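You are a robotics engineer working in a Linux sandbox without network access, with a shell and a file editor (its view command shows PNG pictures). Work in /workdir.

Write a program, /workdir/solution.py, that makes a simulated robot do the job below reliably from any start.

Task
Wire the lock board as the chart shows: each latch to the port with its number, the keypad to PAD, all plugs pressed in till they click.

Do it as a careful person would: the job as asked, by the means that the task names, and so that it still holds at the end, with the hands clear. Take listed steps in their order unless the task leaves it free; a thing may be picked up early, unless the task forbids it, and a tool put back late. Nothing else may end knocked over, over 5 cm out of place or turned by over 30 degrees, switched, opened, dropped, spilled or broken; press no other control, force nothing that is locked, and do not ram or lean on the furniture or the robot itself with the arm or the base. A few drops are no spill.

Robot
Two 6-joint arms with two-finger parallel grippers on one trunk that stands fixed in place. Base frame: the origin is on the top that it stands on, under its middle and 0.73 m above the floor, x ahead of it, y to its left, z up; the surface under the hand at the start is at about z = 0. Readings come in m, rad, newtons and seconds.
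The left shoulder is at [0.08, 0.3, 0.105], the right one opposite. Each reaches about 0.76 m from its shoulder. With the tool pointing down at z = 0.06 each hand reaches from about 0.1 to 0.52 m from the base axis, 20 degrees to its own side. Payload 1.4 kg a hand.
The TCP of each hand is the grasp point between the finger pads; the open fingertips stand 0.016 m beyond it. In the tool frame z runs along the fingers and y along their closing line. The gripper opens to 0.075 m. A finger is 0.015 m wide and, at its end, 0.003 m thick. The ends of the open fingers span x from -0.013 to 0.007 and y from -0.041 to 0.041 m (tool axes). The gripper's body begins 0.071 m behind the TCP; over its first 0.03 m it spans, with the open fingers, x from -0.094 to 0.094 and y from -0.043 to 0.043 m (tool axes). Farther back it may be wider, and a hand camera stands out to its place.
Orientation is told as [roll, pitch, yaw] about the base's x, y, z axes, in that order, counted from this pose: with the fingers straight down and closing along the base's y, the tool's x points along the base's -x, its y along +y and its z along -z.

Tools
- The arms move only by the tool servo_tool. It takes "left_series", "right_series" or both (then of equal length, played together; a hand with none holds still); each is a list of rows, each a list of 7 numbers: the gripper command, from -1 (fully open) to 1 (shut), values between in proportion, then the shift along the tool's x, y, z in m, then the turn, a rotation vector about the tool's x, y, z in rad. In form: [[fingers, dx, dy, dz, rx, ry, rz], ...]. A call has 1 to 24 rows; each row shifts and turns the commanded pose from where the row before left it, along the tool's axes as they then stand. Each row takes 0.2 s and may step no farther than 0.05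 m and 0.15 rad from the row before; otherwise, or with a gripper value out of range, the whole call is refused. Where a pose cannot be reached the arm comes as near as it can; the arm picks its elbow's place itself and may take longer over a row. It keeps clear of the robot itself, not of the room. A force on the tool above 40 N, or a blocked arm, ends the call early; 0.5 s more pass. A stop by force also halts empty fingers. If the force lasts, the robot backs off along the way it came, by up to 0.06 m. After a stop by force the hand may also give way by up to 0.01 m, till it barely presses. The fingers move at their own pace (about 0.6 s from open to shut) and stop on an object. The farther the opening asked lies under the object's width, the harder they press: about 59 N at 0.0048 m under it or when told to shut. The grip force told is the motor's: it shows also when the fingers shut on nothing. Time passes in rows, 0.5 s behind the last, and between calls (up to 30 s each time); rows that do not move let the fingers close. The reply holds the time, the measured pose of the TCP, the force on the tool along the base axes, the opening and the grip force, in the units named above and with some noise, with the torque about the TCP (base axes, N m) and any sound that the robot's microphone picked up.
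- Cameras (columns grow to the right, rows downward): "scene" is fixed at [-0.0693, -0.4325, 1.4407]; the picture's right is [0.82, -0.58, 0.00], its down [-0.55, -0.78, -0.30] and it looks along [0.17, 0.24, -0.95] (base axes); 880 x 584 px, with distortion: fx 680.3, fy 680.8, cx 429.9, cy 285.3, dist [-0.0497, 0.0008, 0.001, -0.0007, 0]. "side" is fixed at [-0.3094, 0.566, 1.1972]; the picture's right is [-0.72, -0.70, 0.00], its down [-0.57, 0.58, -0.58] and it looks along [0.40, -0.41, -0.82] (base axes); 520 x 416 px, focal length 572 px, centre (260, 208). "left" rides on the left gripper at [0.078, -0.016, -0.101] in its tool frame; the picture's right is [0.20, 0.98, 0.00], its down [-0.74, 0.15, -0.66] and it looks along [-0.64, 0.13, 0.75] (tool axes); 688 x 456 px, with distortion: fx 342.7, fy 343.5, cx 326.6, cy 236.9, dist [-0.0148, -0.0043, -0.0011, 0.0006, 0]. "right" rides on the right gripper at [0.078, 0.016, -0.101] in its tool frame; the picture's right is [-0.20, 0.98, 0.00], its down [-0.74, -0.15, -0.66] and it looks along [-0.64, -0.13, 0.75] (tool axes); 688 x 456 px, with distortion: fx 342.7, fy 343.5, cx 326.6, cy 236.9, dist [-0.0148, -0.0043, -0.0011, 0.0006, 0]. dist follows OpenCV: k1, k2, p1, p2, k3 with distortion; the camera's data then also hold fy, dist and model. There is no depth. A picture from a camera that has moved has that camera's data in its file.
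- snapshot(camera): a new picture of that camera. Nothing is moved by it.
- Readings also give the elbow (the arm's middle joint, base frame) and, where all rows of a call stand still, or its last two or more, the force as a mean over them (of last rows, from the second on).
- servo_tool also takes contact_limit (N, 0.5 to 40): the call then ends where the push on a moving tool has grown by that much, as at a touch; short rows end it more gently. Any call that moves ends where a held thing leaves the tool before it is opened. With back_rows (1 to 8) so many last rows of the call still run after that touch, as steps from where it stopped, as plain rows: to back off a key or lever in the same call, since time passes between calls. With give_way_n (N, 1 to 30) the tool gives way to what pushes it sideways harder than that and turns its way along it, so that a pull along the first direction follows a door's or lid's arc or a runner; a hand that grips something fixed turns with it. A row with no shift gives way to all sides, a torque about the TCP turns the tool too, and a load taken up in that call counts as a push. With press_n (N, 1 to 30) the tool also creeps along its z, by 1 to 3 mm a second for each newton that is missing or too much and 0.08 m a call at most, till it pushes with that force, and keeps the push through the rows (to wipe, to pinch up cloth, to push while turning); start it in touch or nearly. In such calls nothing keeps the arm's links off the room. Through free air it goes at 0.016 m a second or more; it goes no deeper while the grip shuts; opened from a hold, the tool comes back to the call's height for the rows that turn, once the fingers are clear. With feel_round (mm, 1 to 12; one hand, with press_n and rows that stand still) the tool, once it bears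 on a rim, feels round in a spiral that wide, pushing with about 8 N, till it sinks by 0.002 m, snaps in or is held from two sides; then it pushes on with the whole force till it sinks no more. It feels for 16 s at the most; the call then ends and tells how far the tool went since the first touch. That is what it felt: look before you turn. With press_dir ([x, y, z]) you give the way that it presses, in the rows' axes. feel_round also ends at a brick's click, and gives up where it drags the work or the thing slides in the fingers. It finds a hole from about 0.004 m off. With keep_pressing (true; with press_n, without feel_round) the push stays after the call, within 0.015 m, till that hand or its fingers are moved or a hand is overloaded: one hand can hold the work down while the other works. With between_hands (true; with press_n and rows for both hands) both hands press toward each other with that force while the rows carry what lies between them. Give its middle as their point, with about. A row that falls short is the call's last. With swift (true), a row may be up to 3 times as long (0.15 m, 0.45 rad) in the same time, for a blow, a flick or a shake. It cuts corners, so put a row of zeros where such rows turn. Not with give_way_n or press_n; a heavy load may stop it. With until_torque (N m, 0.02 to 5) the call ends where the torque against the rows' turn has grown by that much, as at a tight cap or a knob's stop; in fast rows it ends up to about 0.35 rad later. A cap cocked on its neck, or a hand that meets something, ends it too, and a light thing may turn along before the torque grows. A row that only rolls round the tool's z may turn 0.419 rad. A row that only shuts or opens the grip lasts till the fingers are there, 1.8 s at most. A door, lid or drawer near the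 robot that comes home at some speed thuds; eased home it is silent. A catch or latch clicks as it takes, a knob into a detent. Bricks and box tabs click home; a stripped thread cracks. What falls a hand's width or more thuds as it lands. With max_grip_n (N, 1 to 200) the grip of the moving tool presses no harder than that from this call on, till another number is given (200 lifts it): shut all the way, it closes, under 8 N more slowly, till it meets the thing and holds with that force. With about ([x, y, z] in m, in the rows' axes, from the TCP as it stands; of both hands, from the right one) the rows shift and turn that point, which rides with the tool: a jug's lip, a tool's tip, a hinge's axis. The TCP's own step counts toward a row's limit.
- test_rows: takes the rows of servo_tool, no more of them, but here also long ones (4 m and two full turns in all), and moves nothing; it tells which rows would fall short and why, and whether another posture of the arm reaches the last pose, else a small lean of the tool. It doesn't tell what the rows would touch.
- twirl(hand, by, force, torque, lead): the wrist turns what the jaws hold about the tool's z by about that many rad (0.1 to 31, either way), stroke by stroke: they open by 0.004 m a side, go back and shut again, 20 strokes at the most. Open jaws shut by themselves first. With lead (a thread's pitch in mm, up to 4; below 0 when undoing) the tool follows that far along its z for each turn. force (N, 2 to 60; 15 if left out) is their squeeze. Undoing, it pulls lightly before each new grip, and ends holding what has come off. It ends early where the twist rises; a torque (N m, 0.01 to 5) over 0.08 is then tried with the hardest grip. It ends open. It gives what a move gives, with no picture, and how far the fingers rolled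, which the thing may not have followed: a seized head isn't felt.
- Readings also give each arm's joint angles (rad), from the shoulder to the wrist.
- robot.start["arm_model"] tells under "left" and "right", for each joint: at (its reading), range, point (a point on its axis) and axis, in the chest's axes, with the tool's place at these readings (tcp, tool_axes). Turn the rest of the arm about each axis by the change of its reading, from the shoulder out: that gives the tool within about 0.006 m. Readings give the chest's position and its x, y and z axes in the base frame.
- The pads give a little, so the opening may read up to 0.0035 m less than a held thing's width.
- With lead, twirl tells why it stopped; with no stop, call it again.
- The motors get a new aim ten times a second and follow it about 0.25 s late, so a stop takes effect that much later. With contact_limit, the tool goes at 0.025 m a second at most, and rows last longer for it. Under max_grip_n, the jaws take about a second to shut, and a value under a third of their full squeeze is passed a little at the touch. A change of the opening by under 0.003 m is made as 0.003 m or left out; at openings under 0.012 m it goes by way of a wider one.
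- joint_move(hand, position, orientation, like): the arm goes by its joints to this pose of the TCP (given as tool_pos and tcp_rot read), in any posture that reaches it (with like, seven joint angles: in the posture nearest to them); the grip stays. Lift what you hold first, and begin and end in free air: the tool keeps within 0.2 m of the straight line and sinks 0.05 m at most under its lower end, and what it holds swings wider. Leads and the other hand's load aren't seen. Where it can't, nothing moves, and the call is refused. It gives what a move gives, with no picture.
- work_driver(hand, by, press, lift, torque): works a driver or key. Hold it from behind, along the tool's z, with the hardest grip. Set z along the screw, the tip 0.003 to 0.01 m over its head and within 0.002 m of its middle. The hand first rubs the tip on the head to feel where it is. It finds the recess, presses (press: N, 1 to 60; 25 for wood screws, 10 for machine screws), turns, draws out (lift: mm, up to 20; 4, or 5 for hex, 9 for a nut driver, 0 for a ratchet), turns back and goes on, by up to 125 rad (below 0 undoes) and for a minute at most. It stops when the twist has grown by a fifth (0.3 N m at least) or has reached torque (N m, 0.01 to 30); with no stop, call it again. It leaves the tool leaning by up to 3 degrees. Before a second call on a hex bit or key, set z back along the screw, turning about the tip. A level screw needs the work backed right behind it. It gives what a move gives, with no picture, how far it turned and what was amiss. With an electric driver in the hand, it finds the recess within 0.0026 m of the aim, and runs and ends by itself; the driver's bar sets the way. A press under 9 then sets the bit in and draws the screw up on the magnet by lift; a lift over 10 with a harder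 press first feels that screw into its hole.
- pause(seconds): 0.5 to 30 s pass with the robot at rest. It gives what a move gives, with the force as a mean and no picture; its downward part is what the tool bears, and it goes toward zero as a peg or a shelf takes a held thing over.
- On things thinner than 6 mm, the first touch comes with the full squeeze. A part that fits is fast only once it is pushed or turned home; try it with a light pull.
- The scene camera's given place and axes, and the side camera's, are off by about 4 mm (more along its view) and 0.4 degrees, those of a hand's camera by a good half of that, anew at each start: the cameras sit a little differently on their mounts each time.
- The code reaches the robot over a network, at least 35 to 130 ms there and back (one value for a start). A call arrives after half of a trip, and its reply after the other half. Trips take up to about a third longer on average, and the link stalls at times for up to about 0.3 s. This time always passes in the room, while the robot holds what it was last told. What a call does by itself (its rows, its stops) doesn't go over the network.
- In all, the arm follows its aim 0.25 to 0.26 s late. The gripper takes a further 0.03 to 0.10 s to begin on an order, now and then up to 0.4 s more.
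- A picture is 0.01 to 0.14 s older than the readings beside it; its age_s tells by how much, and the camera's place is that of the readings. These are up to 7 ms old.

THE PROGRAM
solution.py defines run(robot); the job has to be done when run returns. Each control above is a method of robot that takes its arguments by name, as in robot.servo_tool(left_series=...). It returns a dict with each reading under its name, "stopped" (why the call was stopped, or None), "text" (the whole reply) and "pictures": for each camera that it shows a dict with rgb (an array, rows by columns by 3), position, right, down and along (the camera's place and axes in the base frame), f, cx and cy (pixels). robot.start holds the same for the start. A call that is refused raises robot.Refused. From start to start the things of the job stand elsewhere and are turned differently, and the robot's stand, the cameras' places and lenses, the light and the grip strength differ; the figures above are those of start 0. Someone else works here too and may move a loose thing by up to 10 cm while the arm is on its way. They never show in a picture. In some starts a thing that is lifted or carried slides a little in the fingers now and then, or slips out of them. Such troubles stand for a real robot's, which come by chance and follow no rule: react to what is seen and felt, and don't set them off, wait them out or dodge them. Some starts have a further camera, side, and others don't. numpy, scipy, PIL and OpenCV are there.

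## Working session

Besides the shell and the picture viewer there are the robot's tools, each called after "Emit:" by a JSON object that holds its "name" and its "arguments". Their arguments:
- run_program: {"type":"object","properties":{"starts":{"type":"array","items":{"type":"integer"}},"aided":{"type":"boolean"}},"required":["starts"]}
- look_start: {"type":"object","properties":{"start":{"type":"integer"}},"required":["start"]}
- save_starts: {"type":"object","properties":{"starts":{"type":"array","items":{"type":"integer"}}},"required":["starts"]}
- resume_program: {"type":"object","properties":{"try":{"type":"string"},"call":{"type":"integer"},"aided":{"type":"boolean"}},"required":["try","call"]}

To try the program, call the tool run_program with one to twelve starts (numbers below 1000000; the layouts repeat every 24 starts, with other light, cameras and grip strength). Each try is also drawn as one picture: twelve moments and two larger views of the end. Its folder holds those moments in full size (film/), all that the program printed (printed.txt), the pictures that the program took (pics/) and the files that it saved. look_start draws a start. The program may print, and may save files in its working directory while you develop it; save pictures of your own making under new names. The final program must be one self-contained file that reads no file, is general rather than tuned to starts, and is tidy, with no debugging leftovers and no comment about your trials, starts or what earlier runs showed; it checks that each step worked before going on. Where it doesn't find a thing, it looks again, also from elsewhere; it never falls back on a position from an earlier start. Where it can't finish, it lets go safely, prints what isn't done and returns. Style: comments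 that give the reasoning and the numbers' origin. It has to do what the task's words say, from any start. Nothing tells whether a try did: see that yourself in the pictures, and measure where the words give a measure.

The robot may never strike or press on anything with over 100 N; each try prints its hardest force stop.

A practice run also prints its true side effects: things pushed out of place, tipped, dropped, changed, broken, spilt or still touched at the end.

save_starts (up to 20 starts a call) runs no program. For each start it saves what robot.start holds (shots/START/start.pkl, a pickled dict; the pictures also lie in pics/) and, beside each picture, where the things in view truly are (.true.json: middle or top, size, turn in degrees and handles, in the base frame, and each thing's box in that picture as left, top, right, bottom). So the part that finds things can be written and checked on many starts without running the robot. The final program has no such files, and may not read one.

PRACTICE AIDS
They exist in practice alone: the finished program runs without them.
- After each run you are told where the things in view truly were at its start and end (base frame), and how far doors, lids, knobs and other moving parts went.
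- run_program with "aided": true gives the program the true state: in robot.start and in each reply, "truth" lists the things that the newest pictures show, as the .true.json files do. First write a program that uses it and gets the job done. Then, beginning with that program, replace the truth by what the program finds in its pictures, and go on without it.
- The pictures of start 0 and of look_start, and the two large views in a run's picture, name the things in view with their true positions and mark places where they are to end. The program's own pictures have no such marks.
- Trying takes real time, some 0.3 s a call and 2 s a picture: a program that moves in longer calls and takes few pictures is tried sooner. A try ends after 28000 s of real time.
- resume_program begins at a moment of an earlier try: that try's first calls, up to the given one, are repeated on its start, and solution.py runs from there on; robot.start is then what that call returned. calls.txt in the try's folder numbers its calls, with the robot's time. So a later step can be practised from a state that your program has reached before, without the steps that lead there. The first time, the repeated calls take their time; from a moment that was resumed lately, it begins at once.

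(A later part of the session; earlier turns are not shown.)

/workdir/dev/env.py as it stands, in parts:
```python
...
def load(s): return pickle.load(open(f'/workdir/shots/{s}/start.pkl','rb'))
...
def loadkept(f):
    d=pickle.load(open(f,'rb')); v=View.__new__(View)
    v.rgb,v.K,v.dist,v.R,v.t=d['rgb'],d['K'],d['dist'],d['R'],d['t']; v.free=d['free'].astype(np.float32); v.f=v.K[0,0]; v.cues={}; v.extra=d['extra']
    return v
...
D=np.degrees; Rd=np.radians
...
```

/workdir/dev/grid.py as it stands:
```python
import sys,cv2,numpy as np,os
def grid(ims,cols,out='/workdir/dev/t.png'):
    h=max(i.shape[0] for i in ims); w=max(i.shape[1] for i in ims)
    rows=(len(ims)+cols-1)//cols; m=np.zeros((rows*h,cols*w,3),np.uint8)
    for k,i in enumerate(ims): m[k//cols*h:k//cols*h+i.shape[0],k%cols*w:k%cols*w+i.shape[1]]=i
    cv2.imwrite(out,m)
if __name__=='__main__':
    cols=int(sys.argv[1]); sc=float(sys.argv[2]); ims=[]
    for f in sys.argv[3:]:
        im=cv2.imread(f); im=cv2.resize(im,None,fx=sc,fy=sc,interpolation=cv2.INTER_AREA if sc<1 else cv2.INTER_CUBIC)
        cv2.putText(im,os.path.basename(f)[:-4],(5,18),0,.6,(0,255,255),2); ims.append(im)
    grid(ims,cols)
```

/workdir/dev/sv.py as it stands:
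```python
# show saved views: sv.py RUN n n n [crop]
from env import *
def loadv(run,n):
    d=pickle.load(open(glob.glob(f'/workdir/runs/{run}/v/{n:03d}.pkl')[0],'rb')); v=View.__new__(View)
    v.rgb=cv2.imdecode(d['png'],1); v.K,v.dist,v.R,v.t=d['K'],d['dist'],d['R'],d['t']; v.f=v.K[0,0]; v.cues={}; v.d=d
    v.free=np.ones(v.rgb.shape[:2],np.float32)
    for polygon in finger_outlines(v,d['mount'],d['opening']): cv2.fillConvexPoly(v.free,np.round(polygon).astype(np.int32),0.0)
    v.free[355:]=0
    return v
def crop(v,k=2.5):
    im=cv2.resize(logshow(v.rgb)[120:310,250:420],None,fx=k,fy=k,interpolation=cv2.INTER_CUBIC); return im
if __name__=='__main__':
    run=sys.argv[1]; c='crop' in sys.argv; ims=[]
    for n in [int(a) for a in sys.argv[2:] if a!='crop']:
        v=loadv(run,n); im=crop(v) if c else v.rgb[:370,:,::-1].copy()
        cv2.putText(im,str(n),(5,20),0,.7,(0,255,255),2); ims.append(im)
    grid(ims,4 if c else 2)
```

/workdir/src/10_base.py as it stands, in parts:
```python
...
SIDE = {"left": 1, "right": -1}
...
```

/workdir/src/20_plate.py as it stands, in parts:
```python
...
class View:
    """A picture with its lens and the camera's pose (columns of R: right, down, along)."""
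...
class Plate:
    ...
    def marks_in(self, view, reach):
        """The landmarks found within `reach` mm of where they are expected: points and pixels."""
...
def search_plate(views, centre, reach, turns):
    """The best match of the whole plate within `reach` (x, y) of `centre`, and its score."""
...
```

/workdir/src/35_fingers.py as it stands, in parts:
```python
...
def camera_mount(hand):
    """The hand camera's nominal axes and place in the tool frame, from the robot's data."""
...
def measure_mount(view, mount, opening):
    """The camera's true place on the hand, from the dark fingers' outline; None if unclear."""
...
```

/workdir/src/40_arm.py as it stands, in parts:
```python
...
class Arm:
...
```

```bash
cd /workdir; cat src/60_plan.py; sed -n 292,312p src/70_job.py; cat dev/env.py; cat dev/mk.py
```

```text
# ---------------------------------------------------------------------------
# Choosing how to take a plug, turn it in the fingers and push it home
# ---------------------------------------------------------------------------
# A plug lies level but goes in upright, and the hand can't lean by the 90 degrees between. So
# it is held lightly and its nose is pushed against the side of a box, which turns it upright.

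GRIP = np.array([-0.001, 0.0, 0.0105])    # the middle of the pads' hold, about which a plug turns
PICK_OPENINGS = 0.032, 0.023              # 9 mm to spare on each side of a plug, or 4 where it is tight
RELEASE_OPENING = 0.028
ANGLES = np.radians([15, 25, 5, 35, -5])  # angles to turn a plug to; the camera sees the nose best from 15 on


def wall_spots():
    """Places on the sides of board and latches (mm) with room before them, and the way into each."""
    spots = [(-104, y, 0) for y in (-40, 0, 40)] + [(x, 70 * s, -90 * s) for x in (-80, -25, 25) for s in (1, -1)]
    for n, (x, y) in LATCH.items():
        s = np.sign(y)
        spots += [(x + dx, 202 * s, -90 * s) for dx in (-17.5, 17.5) if (n, dx) != (6, -17.5)]
        spots += [(x + dx, 132 * s, 90 * s) for dx in (-14, 14)]
    return spots + [(-124, 150, 0), (-124, 185, 0), (88, 180, 180), (88, -180, 180)]


def held_at(kind, across, angle, shallow=0.0):
    """As a plug is best taken: by its middle, or 4 mm behind that if it has far to turn and slide."""
    ahead = np.interp(abs(angle - ANGLES[0]), np.radians([20, 45]), [-0.001, 0.004])
    return Held(kind, across, GRIP + [ahead * np.sin(angle), 0, min(ahead, 0) * np.cos(angle) + shallow], angle)


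def turned(held, angle):
    """A plug after a turn between the pads; the push that turns it also slides it by 10 mm a radian."""
    by = angle - held.angle
    return held.at(GRIP + rot_y(by) @ (held.place - GRIP) + 0.01 * by * rot_y(angle)[:, 0], angle)


def upright_pose(held, facing, place):
    """The tool's pose that stands the plug upright with its tip at `place`."""
    R = tool_axes(facing, -held.angle)
    return place - R @ held.tip, R


def shifted(pose, by):
    return pose[0] + by, pose[1]


def backed(pose, by):
    return pose[0] - by * pose[1][:, 2], pose[1]


class Grasp:
    def __init__(self, plug, axes, held, opening):
        self.plug, self.axes, self.held, self.opening = plug, axes, held, opening

    def pose(self, plug):
        return plug.place - self.axes @ self.held.place, self.axes

    def suits(self, plug):
        """Whether a new sight of the plug differs from the one planned for by no more than its noise."""
        return norm(plug.place - self.plug.place) < 0.007 and plug.nose @ self.plug.nose > 0.985


class Turn:
    """Turning a held plug to `angle` by pushing its nose toward the heading `way` against a wall."""

    def __init__(self, held, angle, spot, way):
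        self.held, self.angle, self.spot, self.way = held, angle, spot, heading(way)
        self.sense = 1 if held.angle > angle else -1
        self.facing = way if self.sense > 0 else way + np.pi
        # The nose ends 5 degrees short of upright, and starts at most 52 from it, or it would
        # rather slide back between the pads than turn.
        last = self.sense * np.radians(5) - angle
        self.tilts = self.sense * min(self.sense * last, np.radians(52) - self.sense * held.angle), last

    def tilt(self, held):
        """The hand keeps its tilt for the first quarter of the turn, where the nose has the least leverage."""
        return np.interp((held.angle - self.held.angle) / (self.angle - self.held.angle), [0.25, 1], self.tilts)

    def pose(self, held, aim, gap=0.0):
        """The tool's pose that sets the plug with its nose `gap` before the wall, for a step to `aim`."""
        R, shape = tool_axes(self.facing, self.tilt(held)), SHAPE[held.kind]
        nose = (placed(shape.nose, held.pose) - held.tip) @ R.T
        # The nose starts 2.5 mm over the foot of the 15 mm wall. Near upright only the nose may lie
        # under the wall's top: a push on the body has half the leverage, and slides the plug out.
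        spare = np.interp(abs(aim.angle + self.tilt(aim)), np.radians([15, 35]), [-0.0015, 0.004])
        depth = min(0.0125 + nose[:, 2].min(), shape.tip - shape.half[2] + spare)
        return self.spot - depth * UP - ((nose @ self.way).max() + gap) * self.way - R @ held.tip, R


class Planner:
    """The cheapest ways in which one arm can bring a plug from near `source` into a socket."""

    def __init__(self, room, arm, kind, socket, source):
        self.room, self.arm, self.kind, self.source = room, arm, kind, source
        self.hole = room.plate.point(*SOCKETS[socket])
        self.obstacles = room.obstacles(arm)
        self.known = {}

    def insertion(self, held):
        """Cost and facing."""
        if not np.radians(-15) < held.angle < np.radians(45):
            return np.inf, None
        # A red plug is round. A blue one's wider side has to lie along the plate's x.
        facings = range(0, 360, 15) if self.kind == "red" else (90, 270) if held.across else (0, 180)
        best = np.inf, None
        for facing in self.room.plate.yaw + np.radians(facings):
            pose = upright_pose(held, facing, self.hole - 0.009 * UP)
            # The cord leaves the hand on the side away from the camera, best toward where it came from.
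            trail = (self.source - self.hole) @ heading(facing) / norm(self.source - self.hole)
            cost = ((held.angle - ANGLES[0]) / np.radians(20)) ** 2 + 0.3 * (1 + trail)
            if cost < best[0]:
                cost += self.room.strain(self.arm, [pose, shifted(pose, 0.04 * UP)], RELEASE_OPENING, self.obstacles)
                best = min(best, (cost, facing), key=first)
        return best

    def turn(self, held, angle, bound):
        """Cost and Turn, if there is one under the bound."""
        plate, best = self.room.plate, (bound, None)
        for (x, y, way), skew in itertools.product(wall_spots(), (0, -20, 20)):
            spot = plate.point(x, y)
            detour = norm(spot - self.source) + norm(self.hole - spot) - norm(self.hole - self.source)
            cost = 1.5 + abs(angle - held.angle) / 0.6 + 8 * detour + abs(skew) / 25
            if cost < best[0]:
                turn = Turn(held, angle, spot, plate.yaw + np.radians(way + skew))
                start, end = turn.pose(held, held, 0.006), turned(held, angle)
                poses = [start, turn.pose(end, end), shifted(start, 0.035 * UP)]
                cost += self.room.strain(self.arm, poses, 0.015, self.obstacles)
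                best = min(best, (cost, turn), key=first)
        return best if best[1] else (np.inf, None)

    def way(self, held):
        """Cost, the Turn that is needed or None, and the facing in which to push the plug in."""
        cost, facing = self.insertion(held)
        best = cost, None, facing
        for angle in ANGLES[np.abs(ANGLES - held.angle) > np.radians(15)]:
            if (angle, held.across) not in self.known:
                self.known[angle, held.across] = self.insertion(held_at(self.kind, held.across, angle))
            cost, facing = self.known[angle, held.across]
            if cost + 1.5 < best[0]:
                more, turn = self.turn(held, angle, best[0] - cost)
                best = min(best, (cost + more, turn, facing), key=first)
        return best

    def grasp(self, plug, bound=np.inf, near=None):
        """Cost and Grasp, with what follows it counted in; best with the tool's axes like `near`."""
        options = []
        for quarter, angle, roll, skew in itertools.product(range(4), range(-95, 116, 10), (0, -14, 14), range(-28, 29, 14)):
            # The pads square up a plug that they meet a little rolled or askew.
            R = plug.axes @ rot_z(np.radians(90 * quarter + roll)) @ rot_y(-np.radians(angle)) @ rot_z(np.radians(skew))
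            if R[2, 2] < -0.6:
                cost = abs(roll) / 8 + abs(skew) / 14 + (max(abs(angle) - 65, 0) / 25) ** 2 + (1 + R[2, 2])
                # With its cord toward the camera a plug turns less surely, and the cord may hide it.
                cost += angle < -30
                if near is not None:
                    cost += 3 * (3 - np.trace(near.T @ R)) + 2 * np.sqrt(max(3 - np.trace(near.T @ R), 0))
                # The farther a plug has to turn, the more it slides, and the deeper it is best held.
                depths = ((-0.002, -0.7), (0, 0), (0.003, 2.5)) if abs(angle) > 70 else ((0, 0), (0.003, 1.5))
                options += [(cost + more + 1.2 * tight, R, angle, quarter % 2 == 0, shallow, tight)
                            for shallow, more in depths for tight in range(1 + (abs(skew) < 20))]
        obstacles, best = self.room.obstacles(self.arm, plug), (bound, None)
        # A plug that seems sunk in the bench shows that the arm is higher than it is thought to be.
        sunk = max(0.0, -lowest(plug.kind, plug.pose)) * UP
        for cost, R, angle, across, shallow, tight in sorted(options, key=first):
            if cost >= best[0]:
                break
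            held = held_at(plug.kind, across or plug.kind == "red", np.radians(angle), shallow)
            pose, key = (plug.place - R @ held.place, R), ("way", angle, held.across)
            if cost + self.known.get(key, 0) < best[0]:
                cost += self.room.strain(self.arm, [shifted(pose, sunk), backed(pose, 0.055)], PICK_OPENINGS[tight], obstacles)
                if cost < best[0]:
                        self.known[key] = self.way(held)[0]
                    best = min(best, (cost + self.known[key], Grasp(plug, R, held, PICK_OPENINGS[tight])), key=first)
        return best if best[1] else (np.inf, None)
        return self.see_held(arm, Held(planner.kind, arm.span > 0.0144, grasp.held.place, grasp.held.angle), 0.006, 0.45)

    def pull_out(self, arm, grasp, pose):
        """A plug comes out of its socket at about 9 N, and is heard to."""
        for force in (10, 15):
            arm.bear([shifted(pose, 0.012 * UP)], grasp.held.tip, force * UP, 4)
            if "pop" in arm.heard:
                arm.heard = ""
                self.room.seated = {socket: plug for socket, plug in self.room.seated.items() if plug is not grasp.plug}
                return
        raise Setback("the plug does not come out")

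    @staticmethod
    def check_grip(arm):
        """The body's sides measure 14 and 15 mm; a cord that is caught with it adds more."""
        if not 0.0132 < arm.span < 0.0156:
            raise Setback("the fingers hold no plug by its body")

    def see_held(self, arm, guess, shift=0.003, turn=0.2, standing=False):
        """The plug in the fingers. If a cord hides it, a hand that is free rises and swivels for another look."""
        for swivel in (0,) if standing else (0, 0.5):
import glob,json,pickle,time,sys
for _f in sorted(glob.glob('/workdir/src/[0-8]*.py')): exec(compile(open(_f).read(),_f,'exec'))
np.set_printoptions(precision=4,suppress=True,linewidth=200)
from grid import grid
def load(s): return pickle.load(open(f'/workdir/shots/{s}/start.pkl','rb'))
def loadview(f):
    c=json.load(open(f[:-4]+'.json')); c['rgb']=cv2.imread(f)[:,:,::-1].copy(); return View(c)
def drawplug(view,kind,pose,im,k=1,o=(0,0)):
    s=SHAPE[kind]
    for P,col in((s.body,(0,255,0)),(s.sleeve,(255,255,0)),(s.nose,(0,255,255))):
        cv2.polylines(im,[(((outline_of(view,P,pose)-o+.5)*k-.5)*8).astype(np.int32)],True,col,1,cv2.LINE_AA,3)
def loadkept(f):
    d=pickle.load(open(f,'rb')); v=View.__new__(View)
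    v.rgb,v.K,v.dist,v.R,v.t=d['rgb'],d['K'],d['dist'],d['R'],d['t']; v.free=d['free'].astype(np.float32); v.f=v.K[0,0]; v.cues={}; v.extra=d['extra']
    return v
def logshow(rgb):
    g=np.log(rgb[...,::-1].astype(np.float32)+4)-np.log(4); return np.clip(g/np.log(55)*255,0,255).astype(np.uint8)
D=np.degrees; Rd=np.radians
def scatter(x,y,title='',lim=None,size=(420,300),cols=None):
    im=np.full((size[1],size[0],3),255,np.uint8)
    x0,x1,y0,y1=lim or (min(x),max(x),min(y),max(y))
    P=lambda a,b:(int((a-x0)/(x1-x0)*size[0]),int((y1-b)/(y1-y0)*size[1]))
    st=lambda r:10**np.floor(np.log10(r/2.01))/2*(1 if r/10**np.floor(np.log10(r/2.01))<8 else 2)
    for a in np.arange(np.ceil(x0/st(x1-x0)),x1/st(x1-x0))*st(x1-x0): cv2.line(im,P(a,y0),P(a,y1),(150,)*3 if abs(a)<1e-9 else (225,)*3); cv2.putText(im,f'{a:g}',(P(a,0)[0]+1,size[1]-3),0,.35,(0,0,0))
    for b in np.arange(np.ceil(y0/st(y1-y0)),y1/st(y1-y0))*st(y1-y0): cv2.line(im,P(x0,b),P(x1,b),(150,)*3 if abs(b)<1e-9 else (225,)*3); cv2.putText(im,f'{b:g}',(2,P(0,b)[1]-2),0,.35,(0,0,0))
    for i,(a,b) in enumerate(zip(x,y)): cv2.circle(im,P(a,b),2,cols[i] if cols else (200,0,0),-1)
    cv2.putText(im,title,(40,15),0,.5,(0,0,200)); cv2.rectangle(im,(0,0),(size[0]-1,size[1]-1),(0,0,0)); return im
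# usage: mk.py [limit] [checkpoint]   (debug build)    |   mk.py final
import glob,sys
a=sys.argv[1:]
files=sorted(glob.glob('/workdir/src/[0-8]*.py'))
if a and a[0]=='final':
    text="\n\n\n".join(open(f).read().strip("\n") for f in files+['/workdir/src/90_run.py'])+"\n"
else:
    text="\n\n\n".join(open(f).read().strip("\n") for f in files+['/workdir/dev/dbg.py']+a[2:])+"\n"
    text+=f"LIMIT={int(a[0]) if a else 0}\nRESUME={a[1] if len(a)>1 and a[1]!='-' else None!r}\n"
compile(text,'solution.py','exec')
open('/workdir/solution.py','w').write(text)
print(len(text.splitlines()),'lines')
```

```bash
cd /workdir/dev; ls ../shots; cat > fp.py <<'E'
from env import *
import os
for s in sorted(int(d) for d in os.listdir('../shots')):
    st=load(s); P=st['pictures']
    tr=json.load(open(glob.glob(f'../shots/{s}/pics/*scene.true.json')[0]))
    out=[]
    for cam in ('scene','side'):
        if cam in P:
            p,sc=search_plate([View(P[cam])], (0.4, 0.05), (0.15, 0.35), np.radians(np.arange(-12, 13, 2)))
            out.append(f"{cam} {sc:.2f} {p.origin[0]:.3f} {p.origin[1]:.3f} {D(p.yaw):.0f}")
    m=[measure_mount(View(P[h]),camera_mount(h),st[h+'_grip_width']) is not None for h in SIDE]
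    print(s,s%24,np.round(P['scene']['position'],2),out,m)
E
time python3 fp.py; cat ../shots/100/pics/*scene.true.json | head -c 900
```

```text
0
1
10
100
101
102
103
104
105
106
107
108
109
11
110
111
112
113
114
115
116
117
118
119
12
13
14
15
16
17
18
19
2
20
21
22
23
3
4
5
6
7
8
9
0 0 [-0.07 -0.43  1.44] ['scene 0.48 0.401 -0.046 0', 'side 0.53 0.414 -0.047 0'] [True, True]
1 1 [-0.06  1.56  1.2 ] ['scene 0.39 0.414 0.248 0', 'side 0.32 0.411 0.250 -2'] [True, True]
2 2 [0.59 0.95 0.71] ['scene 0.52 0.412 0.258 0', 'side 0.28 0.401 0.258 0'] [True, True]
3 3 [-0.01  0.96  0.8 ] ['scene 0.43 0.402 0.263 0', 'side 0.32 0.415 0.253 0'] [True, True]
4 4 [0.29 0.97 0.76] ['scene 0.48 0.410 0.255 0', 'side 0.21 0.408 0.261 -2'] [True, True]
5 5 [-0.49  1.38  1.23] ['scene 0.33 0.414 0.268 0', 'side 0.35 0.403 0.266 0'] [True, True]
6 6 [ 0.13 -0.46  0.91] ['scene 0.46 0.415 0.248 0', 'side 0.62 0.411 0.250 0'] [True, True]
7 7 [0.18 0.88 0.91] ['scene 0.56 0.403 0.256 0', 'side 0.27 0.407 0.255 0'] [True, True]
8 8 [0.58 0.92 0.72] ['scene 0.52 0.408 0.254 0', 'side 0.32 0.404 0.249 0'] [True, True]
9 9 [-0.1   1.01  1.21] ['scene 0.44 0.414 0.264 0', 'side 0.46 0.409 0.256 0'] [True, True]
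10 10 [-0.35  0.72  1.02] ['scene 0.39 0.415 -0.033 0', 'side 0.42 0.414 -0.041 0'] [True, True]
11 11 [0.66 0.55 0.72] ['scene 0.49 0.405 -0.104 0', 'side 0.43 0.412 -0.088 0'] [True, True]
12 12 [0.38 1.13 1.06] ['scene 0.51 0.355 0.199 0', 'side 0.50 0.352 0.195 0'] [True, True]
13 13 [ 0.04 -0.41  0.94] ['scene 0.46 0.404 0.255 0', 'side 0.38 0.404 0.253 0'] [True, True]
14 14 [-0.11 -0.54  0.78] ['scene 0.39 0.409 0.252 0', 'side 0.51 0.411 0.260 0'] [True, True]
15 15 [-0.42  0.95  1.06] ['scene 0.39 0.404 0.256 0', 'side 0.37 0.412 0.254 0'] [True, True]
16 16 [-0.28  0.59  1.21] ['scene 0.51 0.426 0.004 0', 'side 0.34 0.412 0.003 0'] [True, True]
17 17 [0.65 0.72 0.91] ['scene 0.64 0.407 0.252 0', 'side 0.47 0.404 0.259 0'] [True, True]
18 18 [-0.27 -0.76  1.13] ['scene 0.36 0.416 0.054 0', 'side 0.46 0.410 0.054 0'] [True, True]
19 19 [-0.03  0.1   1.49] ['scene 0.29 0.401 0.256 0', 'side 0.38 0.409 0.254 0'] [True, True]
20 20 [ 0.29 -0.62  1.43] ['scene 0.40 0.394 -0.046 0', 'side 0.27 0.398 -0.053 0'] [True, True]
21 21 [0.6  0.97 0.73] ['scene 0.55 0.412 0.261 0', 'side 0.42 0.407 0.252 0'] [True, True]
22 22 [-0.06 -0.47  0.87] ['scene 0.45 0.411 0.255 0', 'side 0.55 0.405 0.251 0'] [True, True]
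23 23 [-0.63  0.88  1.54] ['scene 0.35 0.423 0.245 0', 'side 0.35 0.408 0.252 0'] [True, True]
100 4 [0.07 0.71 0.97] ['scene 0.57 0.416 0.253 0', 'side 0.50 0.403 0.249 0'] [True, True]
101 5 [-0.46  1.31  1.32] ['scene 0.36 0.407 0.268 0', 'side 0.38 0.416 0.254 0'] [True, True]
102 6 [-0.05 -0.32  0.97] ['scene 0.55 0.400 0.250 0', 'side 0.44 0.406 0.252 0'] [True, True]
103 7 [0.04 1.14 1.11] ['scene 0.46 0.408 0.260 0', 'side 0.59 0.410 0.257 0'] [True, True]
104 8 [0.64 0.82 0.8 ] ['scene 0.60 0.405 0.248 0', 'side 0.39 0.406 0.258 0'] [True, True]
105 9 [0.59 0.89 0.83] ['scene 0.56 0.409 0.254 0', 'side 0.31 0.406 0.251 0'] [True, True]
106 10 [-0.23 -0.57  0.82] ['scene 0.27 0.399 -0.039 0', 'side 0.49 0.408 -0.044 0'] [True, True]
107 11 [0.66 0.96 1.42] ['scene 0.51 0.398 -0.098 0', 'side 0.53 0.416 -0.089 0'] [True, True]
108 12 [0.31 1.1  1.11] ['scene 0.56 0.357 0.218 0', 'side 0.27 0.357 0.203 0'] [True, True]
109 13 [-0.29 -0.33  0.81] ['scene 0.42 0.406 0.243 0', 'side 0.48 0.410 0.256 0'] [True, True]
110 14 [-0.29 -0.52  0.65] ['scene 0.24 0.399 0.235 2', 'side 0.29 0.410 0.247 0'] [True, True]
111 15 [-0.13  0.73  0.93] ['scene 0.44 0.407 0.256 0', 'side 0.37 0.403 0.261 0'] [True, True]
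112 16 [-0.31 -0.7   0.67] ['scene 0.21 0.416 0.006 0', 'side 0.26 0.415 -0.010 0'] [True, True]
113 17 [0.51 1.31 0.83] ['scene 0.43 0.412 0.261 0', 'side 0.37 0.402 0.256 0'] [True, True]
114 18 [-0.43 -0.79  0.99] ['scene 0.33 0.415 0.054 0', 'side 0.26 0.405 0.058 0'] [True, True]
115 19 [-0.34 -0.41  0.7 ] ['scene 0.31 0.412 0.262 0', 'side 0.33 0.412 0.251 0'] [True, True]
116 20 [-0.29  0.46  0.8 ] ['scene 0.46 0.415 -0.032 0', 'side 0.38 0.406 -0.041 0'] [True, True]
117 21 [-0.25  0.84  1.26] ['scene 0.33 0.408 0.249 0', 'side 0.46 0.412 0.266 0'] [True, True]
118 22 [-0.1  -0.38  0.94] ['scene 0.51 0.400 0.252 0', 'side 0.59 0.412 0.251 0'] [True, True]
119 23 [-0.45  0.99  1.58] ['scene 0.42 0.402 0.260 0', 'side 0.31 0.407 0.254 0'] [True, True]
{"time_s": 0.0, "things": [{"name": "red lead", "centre": [0.154, 0.594, 0.003], "corners": [[0.167, 0.519, 0.007], [0.176, 0.648, 0.002], [0.145, 0.653, 0.002], [0.119, 0.526, 0.007]], "top_z": 0.007, "box": [388, 432, 447, 509]}, {"name": "red plug", "centre": [0.116, 0.505, 0.007], "size": [0.015, 0.014, 0.045], "yaw": -9.0, "tilt": 90, "foot_top_z": [0.0, 0.014], "box": [446, 426, 460, 446]}, {"name": "red plug", "centre": [0.163, 0.498, 0.007], "size": [0.015, 0.014, 0.045], "yaw": -9.0, "tilt": 90, "foot_top_z": [0.0, 0.014], "box": [424, 410, 438, 431]}, {"name": "red lead", "centre": [0.247, -0.124, 0.004], "corners": [[0.254, -0.181, 0.003], [0.284, -0.171, 0.006], [0.245, -0.047, 0.007], [0.2, -0.063, 0.007]], "top_z": 0.007, "box": [494, 149, 517, 193]}, {"name": "red plug", "centre": [0.238, -0.027, 0.007], "size": [0.015, 0.014, 0.045], "yaw": -161.0, "tilt": 90, "foot_top_z
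real	0m51.370s
user	0m51.108s
sys	0m1.099s
```

```bash
cd /workdir/dev; cat ../runs/036_start42/log.txt | head -30; ls ../runs/036_start42/pics | head; cat > fp2.py <<'E'
from env import *
import sv
for run in ('036_start24','035_start5','035_start11'):
    fs=sorted(glob.glob(f'../runs/{run}/v/*.pkl'))
    for f in fs[:3]+fs[40:400:60]:
        v=loadkept(f)
        p,sc=search_plate([v], (0.4, 0.05), (0.15, 0.35), np.radians(np.arange(-12, 13, 2)))
        print(run,f[-8:],np.round(v.t,2),f"{sc:.2f} {p.origin[0]:.3f} {p.origin[1]:.3f} {D(p.yaw):.0f}")
for s in (0,1,10,11,12,16,18,110,112,106):
    st=load(s); out=[]
    class Rb: start=st
    for h in SIDE:
        a=Arm(Rb,h)
        p,sc=search_plate([a.open_view], (0.4, 0.05), (0.15, 0.35), np.radians(np.arange(-12, 13, 2)))
        out.append(f"{h} {sc:.2f} {p.origin[0]:.3f} {p.origin[1]:.3f} {D(p.yaw):.0f}")
    print(s,out)
E
sed -i '/^import sv/d' fp2.py; time python3 fp2.py
```

```text
[   0    0.0 w   1]   plate score 0.36
[   3    5.4 w   7]   plate score 0.20
[   3    5.4 w   7] Traceback (most recent call last):
  File "solution.py", line 2257, in run
    if not RESUME: job.prepare()
                   ~~~~~~~~~~~^^
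  File "solution.py", line 2128, in new
    r = old(self, *a, **k)
  File "solution.py", line 1556, in prepare
    raise Setback("the lock board is not in sight")
<run_path>.Setback: the lock board is not in sight

[   3    5.4 w   7] END seated []
000_left.json
000_left.png
000_right.json
000_right.png
000_scene.json
000_scene.png
000_side.json
000_side.png
004_scene.json
004_scene.pngTraceback (most recent call last):
  File "/workdir/dev/fp2.py", line 5, in <module>
    v=loadkept(f)
  File "/workdir/dev/env.py", line 14, in loadkept
    v.rgb,v.K,v.dist,v.R,v.t=d['rgb'],d['K'],d['dist'],d['R'],d['t']; v.free=d['free'].astype(np.float32); v.f=v.K[0,0]; v.cues={}; v.extra=d['extra']
                             ~^^^^^^^
KeyError: 'rgb'

real	0m0.430s
user	0m0.554s
sys	0m0.063s
```

```bash
cd /workdir/dev; cat sv.py; cat dbg.py
```

```text
# show saved views: sv.py RUN n n n [crop]
from env import *
def loadv(run,n):
    d=pickle.load(open(glob.glob(f'/workdir/runs/{run}/v/{n:03d}.pkl')[0],'rb')); v=View.__new__(View)
    v.rgb=cv2.imdecode(d['png'],1); v.K,v.dist,v.R,v.t=d['K'],d['dist'],d['R'],d['t']; v.f=v.K[0,0]; v.cues={}; v.d=d
    v.free=np.ones(v.rgb.shape[:2],np.float32)
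    for polygon in finger_outlines(v,d['mount'],d['opening']): cv2.fillConvexPoly(v.free,np.round(polygon).astype(np.int32),0.0)
    v.free[355:]=0
    return v
def crop(v,k=2.5):
    im=cv2.resize(logshow(v.rgb)[120:310,250:420],None,fx=k,fy=k,interpolation=cv2.INTER_CUBIC); return im
if __name__=='__main__':
    run=sys.argv[1]; c='crop' in sys.argv; ims=[]
    for n in [int(a) for a in sys.argv[2:] if a!='crop']:
        v=loadv(run,n); im=crop(v) if c else v.rgb[:370,:,::-1].copy()
        cv2.putText(im,str(n),(5,20),0,.7,(0,255,255),2); ims.append(im)
    grid(ims,4 if c else 2)
import pickle, time, traceback, os, functools
np.set_printoptions(precision=1, suppress=True, linewidth=220)
D = np.degrees
G = dict(calls=0, t=0.0, n=0, job=None, w0=time.time(), view=None, truth=None)

def log(*a):
    with open("log.txt", "a") as f:
        print(f"[{G['calls']:4d} {G['t']:6.1f} w{time.time() - G['w0']:4.0f}]", *a, file=f)

class Proxy:
    def __init__(self, robot):
        self._r = robot; self.start = robot.start; self.Refused = robot.Refused
    def __getattr__(self, name):
        def call(**kw):
            r = getattr(self._r, name)(**kw)
            G['calls'] += 1; G['t'] = r.get("time_s", G['t'])
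            if r.get("heard") or r.get("stopped"): log("   !!", name, "heard", r.get("heard"), "stopped", r.get("stopped"))
            if "out of reach" in r.get("text", ""): log("   !! short", [l for l in r["text"].splitlines() if "out of reach" in l][0][-130:])
            if name == "snapshot": G['truth'] = r.get("truth")
            return r
        return call

def loc(p): return G['job'].room.plate.local(p) + [0, 0, 18]
def hs(h): return f"(x{h.place[0]*1000:.1f} y{h.place[1]*1000:.1f} z{h.place[2]*1000:.1f} a{D(h.angle):.0f}{'' if h.across else ' n'})"
def ps(p): return f"{p.kind[0]}{loc(p.place)} hd{D(np.arctan2(p.nose[1], p.nose[0])):.0f} tl{D(np.arccos(-p.nose[2])):.0f} y{abs(p.axes[2,1]):.1f} q{p.quality:.2f}"
def pos(pose): return f"{loc(pose[0])} f{D(facing_of(pose[1])):.0f} t{D(np.arcsin(pose[1][:, 2] @ heading(facing_of(pose[1])))):.0f} r{D(np.arcsin(pose[1][2, 1])):.0f}"
def near_truth(arm, p):
    out = []
    for t in G['truth'] or []:
        if t["name"].endswith("plug"):
            c = np.array(t["centre"]) + arm.error[8:11]
            if norm(c - p) < 0.025: out.append(f"TRUE{loc(c)} hd{t['yaw'] - 90:.0f} tl{t['tilt']}")
    return " ".join(out)

def wrap_method(cls, name, before=None, after=None):
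    old = getattr(cls, name)
    @functools.wraps(old)
    def new(self, *a, **k):
        if before: before(self, *a, **k)
        r = old(self, *a, **k)
        if after: after(self, r, *a, **k)
        return r
    setattr(cls, name, new)

def save_view(arm, view):
    G['n'] += 1; G['view'] = view
    os.makedirs("v", exist_ok=True)
    pickle.dump(dict(png=cv2.imencode(".png", view.rgb)[1], K=view.K, dist=view.dist, R=view.R, t=view.t, hand=arm.hand, mount=arm.mount,
                     opening=arm.opening, truth=G['truth'], error=arm.error.copy(), q=arm.q, command=arm.command, plate=(G['job'].room.plate.origin, G['job'].room.plate.yaw), pose=arm.pose), open(f"v/{G['n']:03d}.pkl", "wb"))

_sp = Arm.sight_plate
def sight(self, view, plate):
    p0 = self.at(GRIP); n = _sp(self, view, plate); save_view(self, view)
    log(f"  v{G['n']} {self.hand} {pos(self.pose)} marks {n} d{(self.at(GRIP) - p0) * 1000}", f"TIP {loc(self.at(G['tip']))}" if G.get('tip') is not None else "")
    return n
Arm.sight_plate = sight

_fh = fit_held
def fit_held(view, guess, *a):
    h, q = _fh(view, guess, *a); arm = G['job'].active
    log(f"    held {hs(h)} q{q:.2f} guess {hs(guess)} span {arm.span*1000:.1f} tip {loc(arm.at(h.tip))} mid {loc(arm.at(h.place))}", near_truth(arm, arm.at(h.place)))
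    return h, q

_pi = plugs_in
def plugs_in(*a, **k):
    t = time.process_time(); r = _pi(*a, **k)
    log(f"    plugs ({time.process_time() - t:.1f}s)", "; ".join(ps(p) for p in r)[:400]); return r

def checkpoint(job, *a):
    job.pending = list(a) if isinstance(a[0], Planner) else None
    if job.pending: a[0].known = {}
    robot = job.robot
    job.robot = None
    for arm in job.arms.values(): arm.robot = None; arm.open_view.rgb = arm.open_view.rgb[:1, :1]; arm.reply = {k: v for k, v in arm.reply.items() if k != "pictures"}
    def plain(o):
        if isinstance(o, (Job, Arm, Room, Plate, Plug, Planner, Held, View)): return ("OBJ", type(o).__name__, id(o), plain(o.__dict__))
        if isinstance(o, dict): return {k: plain(v) for k, v in o.items()}
        if isinstance(o, list): return [plain(v) for v in o]
        return o
    pickle.dump((plain(job), G['calls'], G['n']), open(f"cp{G['calls']:04d}.pkl", "wb"))
    job.robot = robot
    for arm in job.arms.values(): arm.robot = robot
    log("  cp", "source", loc(a[0].source)) if job.pending else log("=== CONNECT", *a)

def restore(path, robot):
    data, G['calls'], G['n'] = pickle.load(open(path, "rb")); made = {}
    def live(o):
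        if isinstance(o, tuple) and len(o) == 4 and isinstance(o[0], str) and o[0] == "OBJ":
            if o[2] not in made:
                cls = globals()[o[1]]; made[o[2]] = cls.__new__(cls); made[o[2]].__dict__.update({'ground': 0.0} if cls is Plug else {}, **live(o[3]))
            return made[o[2]]
        if isinstance(o, dict): return {k: live(v) for k, v in o.items()}
        if isinstance(o, list): return [live(v) for v in o]
        return o
    job = live(data); job.robot = robot
    for arm in job.arms.values(): arm.robot = robot
    return job

wrap_method(Job, "connect", before=checkpoint)
wrap_method(Job, "seat", before=checkpoint)
wrap_method(Job, "prepare", after=lambda s, r: log("plate", s.room.plate.origin * 1000, D(s.room.plate.yaw), "chart", s.room.chart, "spots", len(s.spots), "mounts", [a.mount[1] * 1000 for a in s.arms.values()]))
wrap_method(Job, "best_of", after=lambda s, r, plugs, *a: log(f"  best of {len(plugs)}: {r[0]:.1f}", *((ps(r[2].plug), r[1].arm.hand, pos(r[2].pose(r[2].plug))) if r[1] else ())))
wrap_method(Job, "track", after=lambda s, r, *a: log("    track", ps(r), near_truth(s.active, r.place)))
wrap_method(Job, "turn", before=lambda s, arm, t, h: log(f"  TURN {hs(t.held)} -> {D(t.angle):.0f} at {loc(t.spot)} way {t.way} tilts {D(np.array(t.tilts))}"))
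wrap_method(Job, "insert", before=lambda s, arm, socket, held, facing, *a: log(f"  INSERT {socket} {hs(held)} facing {D(facing):.0f}"))
wrap_method(Job, "recover", before=lambda s: log("  RECOVER", traceback.format_exc().strip().splitlines()[-1] if "Setback" in traceback.format_exc().strip().splitlines()[-1] else traceback.format_exc()))
wrap_method(Planner, "grasp", after=lambda s, r, plug, *a, **k: k.get("near") is not None and log(f"    grasp {r[0]:.1f}", *((pos(r[1].pose(plug)), hs(r[1].held), r[1].opening) if r[1] else ())))
def bear_log(arm, r, poses, point, force, *a):
    log("      bear", force, "aim", loc(poses[-1][0] + poses[-1][1] @ point), "got", loc(arm.at(point)), "F", np.array(arm.reply[arm.hand + "_ft_force"]), "rot", D(rot_vector(arm.pose[1] @ poses[-1][1].T)))
wrap_method(Arm, "bear", after=bear_log)
wrap_method(Arm, "land", before=lambda s, q, d, point: G.update(tip=point), after=lambda s, r, q, d, point: log("      land", loc(s.at(point)), "F", np.array(s.reply[s.hand + "_ft_force"])))
wrap_method(Job, "enter", after=lambda s, r, *a: G.update(tip=None))
wrap_method(Job, "lay_out", before=lambda s, *a: log("  LAYOUT", *a))
wrap_method(Job, "laying", after=lambda s, r, *a: log("  LAYING", loc(r[0]) if r else None))
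wrap_method(Arm, "settle", after=lambda s, r, pose, point, *a: log("      settled off", (s.at(point) - pose[0] - pose[1] @ point) * 1000))
wrap_method(Job, "follow_cord", after=lambda s, r, *a: log("  END", ps(r) if r else None))
wrap_method(Room, "hanging", after=lambda s, r, arm, place, *a: log("    hang", loc(place), r is not None))
_tc = trace_cord
def trace_cord(*a):
    r = _tc(*a); log("    trace", *[f"{loc(a[3][k].place)} {r[1][k]:.2f};" for k in np.argsort(r[1])[:3]], f"last {loc(r[0][-1])} zmax {r[0][:, 2].max() * 1000:.0f}"); return r
_cg = Job.check_grip
def check_grip(arm):
    if not 0.0132 < arm.span < 0.0156: log("    bad grip", arm.opening, arm.span)
    _cg(arm)
Job.check_grip = staticmethod(check_grip)
wrap_method(Job, "gauged", after=lambda s, r, arm, held: log("    GAUGED", hs(r), "tip", loc(arm.at(r.tip))))
_route = Room.route
def route(self, arm, goal, height):
    j, g = _route(self, arm, goal, height)
    if g < 0.008: log(f"    route gap {g*1000:.0f}")
    return j, g
Room.route = route

_fp = find_plate
def find_plate(p):
    r = _fp(p); log(f"  plate score {r[1]:.2f}"); return r
_st = stands
def stands(view, plug):
    x, q = fit_plug(view, plug.kind, lambda x: (plug.axes @ rot_z(x[0]), plug.place + x[1] * UP), np.zeros(2), [0.3, 0.012])
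    r = _st(view, plug); log(f"    stands {r} {loc(plug.place)} dz {x[1] * 1000:.1f} q{q:.2f}"); return r

class Enough(BaseException): pass
SETBACKS = 12
PRESET = {}

def run(robot):
    robot = Proxy(robot); G['w0'] = time.time()
    try:
        if RESUME:
            paths = ['/workdir/runs/' + p for p in RESUME.split(',')]
            miss = lambda p: sum(norm(a.q - robot.start[h + "_joint angles"]) for h, a in restore(p, robot).arms.items())
            job = G['job'] = restore(min(paths, key=miss), robot)
            job.__dict__.setdefault("spares", list(job.room.loose))
            for k in job.tries: job.tries[k] = PRESET.get(k, job.tries[k])
        else:
            job = G['job'] = Job(robot)
        if LIMIT:
            count = [0]
            def stop(*a):
                count[0] += 1
                if count[0] > LIMIT: checkpoint(job, "stop"); raise Enough
            wrap_method(Job, "connect", before=stop)
        bad = [0]
        def many(*a):
            bad[0] += 1
            if bad[0] > SETBACKS: log("  RECOVER (last)", traceback.format_exc().strip().splitlines()[-1]); raise Enough
        wrap_method(Job, "recover", before=many)
        wrap_method(Job, "lay_out", before=lambda *a: bad.__setitem__(0, bad[0] + 0.5))
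        if not RESUME: job.prepare()
        elif getattr(job, "pending", None):
            job.attempt(job.seat, *job.pending)
        job.work()
    except Enough:
        pass
    except Exception:
        log(traceback.format_exc()); print(traceback.format_exc()[-150:])
    log("END seated", list(job.room.seated)); print("seated", len(job.room.seated), "t", G['t'], "wall", round(time.time() - G['w0']))
```

```bash
cd /workdir/dev; cat > fp2.py <<'E'
from sv import *
for run in ('036_start24','035_start5','035_start11'):
    for n in [1,2,3]+list(range(20,200,40)):
        try: v=loadv(run,n)
        except Exception: continue
        p,sc=search_plate([v], (0.4, 0.05), (0.15, 0.35), np.radians(np.arange(-12, 13, 2)))
        print(run,n,np.round(v.t,2),f"{sc:.2f} {p.origin[0]:.3f} {p.origin[1]:.3f} {D(p.yaw):.0f}", v.d['plate'][0][:2], len(p.marks_in(v,9.0)[0]))
for s in (0,1,10,11,12,16,18,110,112,106):
    st=load(s); out=[]
    class Rb: start=st
    for h in SIDE:
        a=Arm(Rb,h)
        p,sc=search_plate([a.open_view], (0.4, 0.05), (0.15, 0.35), np.radians(np.arange(-12, 13, 2)))
        out.append(f"{h} {sc:.2f} {p.origin[0]:.3f} {p.origin[1]:.3f} {D(p.yaw):.0f} {len(p.marks_in(a.open_view,9.0)[0])}")
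    print(s,out)
E
time python3 fp2.py
```

```text
036_start24 1 [0.42 0.13 0.3 ] 0.51 0.410 -0.042 0 [ 0.4095 -0.0428] 22
036_start24 2 [ 0.12 -0.08  0.28] 0.08 0.400 -0.066 2 [ 0.4095 -0.0428] 5
036_start24 3 [ 0.4  -0.12  0.27] 0.34 0.410 -0.043 0 [ 0.4095 -0.0428] 21
036_start24 20 [ 0.2  -0.03  0.11] 0.26 0.409 -0.043 0 [ 0.4095 -0.0428] 22
036_start24 60 [0.28 0.   0.11] 0.26 0.409 -0.043 0 [ 0.4095 -0.0428] 16
036_start24 100 [ 0.34 -0.15  0.11] 0.09 0.410 -0.042 0 [ 0.4095 -0.0428] 5
036_start24 140 [0.36 0.05 0.11] 0.19 0.409 -0.043 0 [ 0.4095 -0.0428] 6
036_start24 180 [ 0.29 -0.03  0.17] 0.28 0.410 -0.043 0 [ 0.4095 -0.0428] 10
035_start5 1 [0.24 0.03 0.19] 0.35 0.403 0.266 0 [0.4031 0.2663] 27
035_start5 2 [-0.02 -0.14  0.24] 0.08 0.487 0.000 -12 [0.4031 0.2663] 0
035_start5 3 [ 0.12 -0.17  0.19] 0.07 0.436 -0.288 -4 [0.4031 0.2663] 0
035_start5 20 [0.24 0.05 0.1 ] 0.16 0.403 0.266 0 [0.4031 0.2663] 25
035_start5 60 [0.36 0.07 0.11] 0.17 0.403 0.266 0 [0.4031 0.2663] 11
035_start5 100 [0.31 0.18 0.1 ] 0.12 0.403 0.266 0 [0.4031 0.2663] 6
035_start5 140 [0.36 0.31 0.14] 0.25 0.403 0.266 0 [0.4031 0.2663] 11
035_start5 180 [0.37 0.45 0.21] 0.09 0.546 0.280 0 [0.4031 0.2663] 0
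035_start11 1 [ 0.41 -0.19  0.26] 0.34 0.405 -0.104 0 [ 0.4046 -0.1034] 20
035_start11 2 [ 0.14 -0.37  0.24] 0.06 0.404 -0.243 2 [ 0.4046 -0.1034] 0
035_start11 3 [ 0.21 -0.36  0.23] 0.07 0.416 -0.258 0 [ 0.4046 -0.1034] 0
035_start11 20 [ 0.24 -0.07  0.12] 0.27 0.404 -0.103 0 [ 0.4046 -0.1034] 17
035_start11 60 [ 0.21 -0.09  0.13] 0.37 0.404 -0.103 0 [ 0.4046 -0.1034] 20
035_start11 100 [ 0.34 -0.2   0.14] 0.17 0.405 -0.103 0 [ 0.4046 -0.1034] 14
035_start11 140 [ 0.08 -0.23  0.21] 0.24 0.405 -0.104 0 [ 0.4046 -0.1034] 20
035_start11 180 [ 0.32 -0.2   0.17] 0.29 0.404 -0.104 0 [ 0.4046 -0.1034] 13
0 ['left 0.09 0.239 0.361 12 0', 'right 0.12 0.399 -0.047 0 8']
1 ['left 0.39 0.405 0.253 2 21', 'right 0.11 0.284 -0.147 -12 0']
10 ['left 0.08 0.228 0.373 10 0', 'right 0.17 0.410 -0.045 0 8']
11 ['left 0.09 0.280 0.169 12 0', 'right 0.20 0.412 -0.092 0 11']
12 ['left 0.06 0.349 0.393 -12 0', 'right 0.10 0.272 -0.213 -12 0']
16 ['left 0.09 0.279 0.173 12 0', 'right 0.09 0.281 -0.163 -12 0']
18 ['left 0.14 0.389 0.057 -4 5', 'right 0.08 0.288 -0.131 -12 0']
110 ['left 0.04 0.378 0.270 -4 3', 'right 0.10 0.282 -0.144 -12 0']
112 ['left 0.10 0.280 0.172 12 0', 'right 0.09 0.282 -0.146 -12 0']
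106 ['left 0.09 0.234 0.348 12 0', 'right 0.17 0.409 -0.046 0 8']
real	0m25.788s
user	0m26.548s
sys	0m0.439s
```

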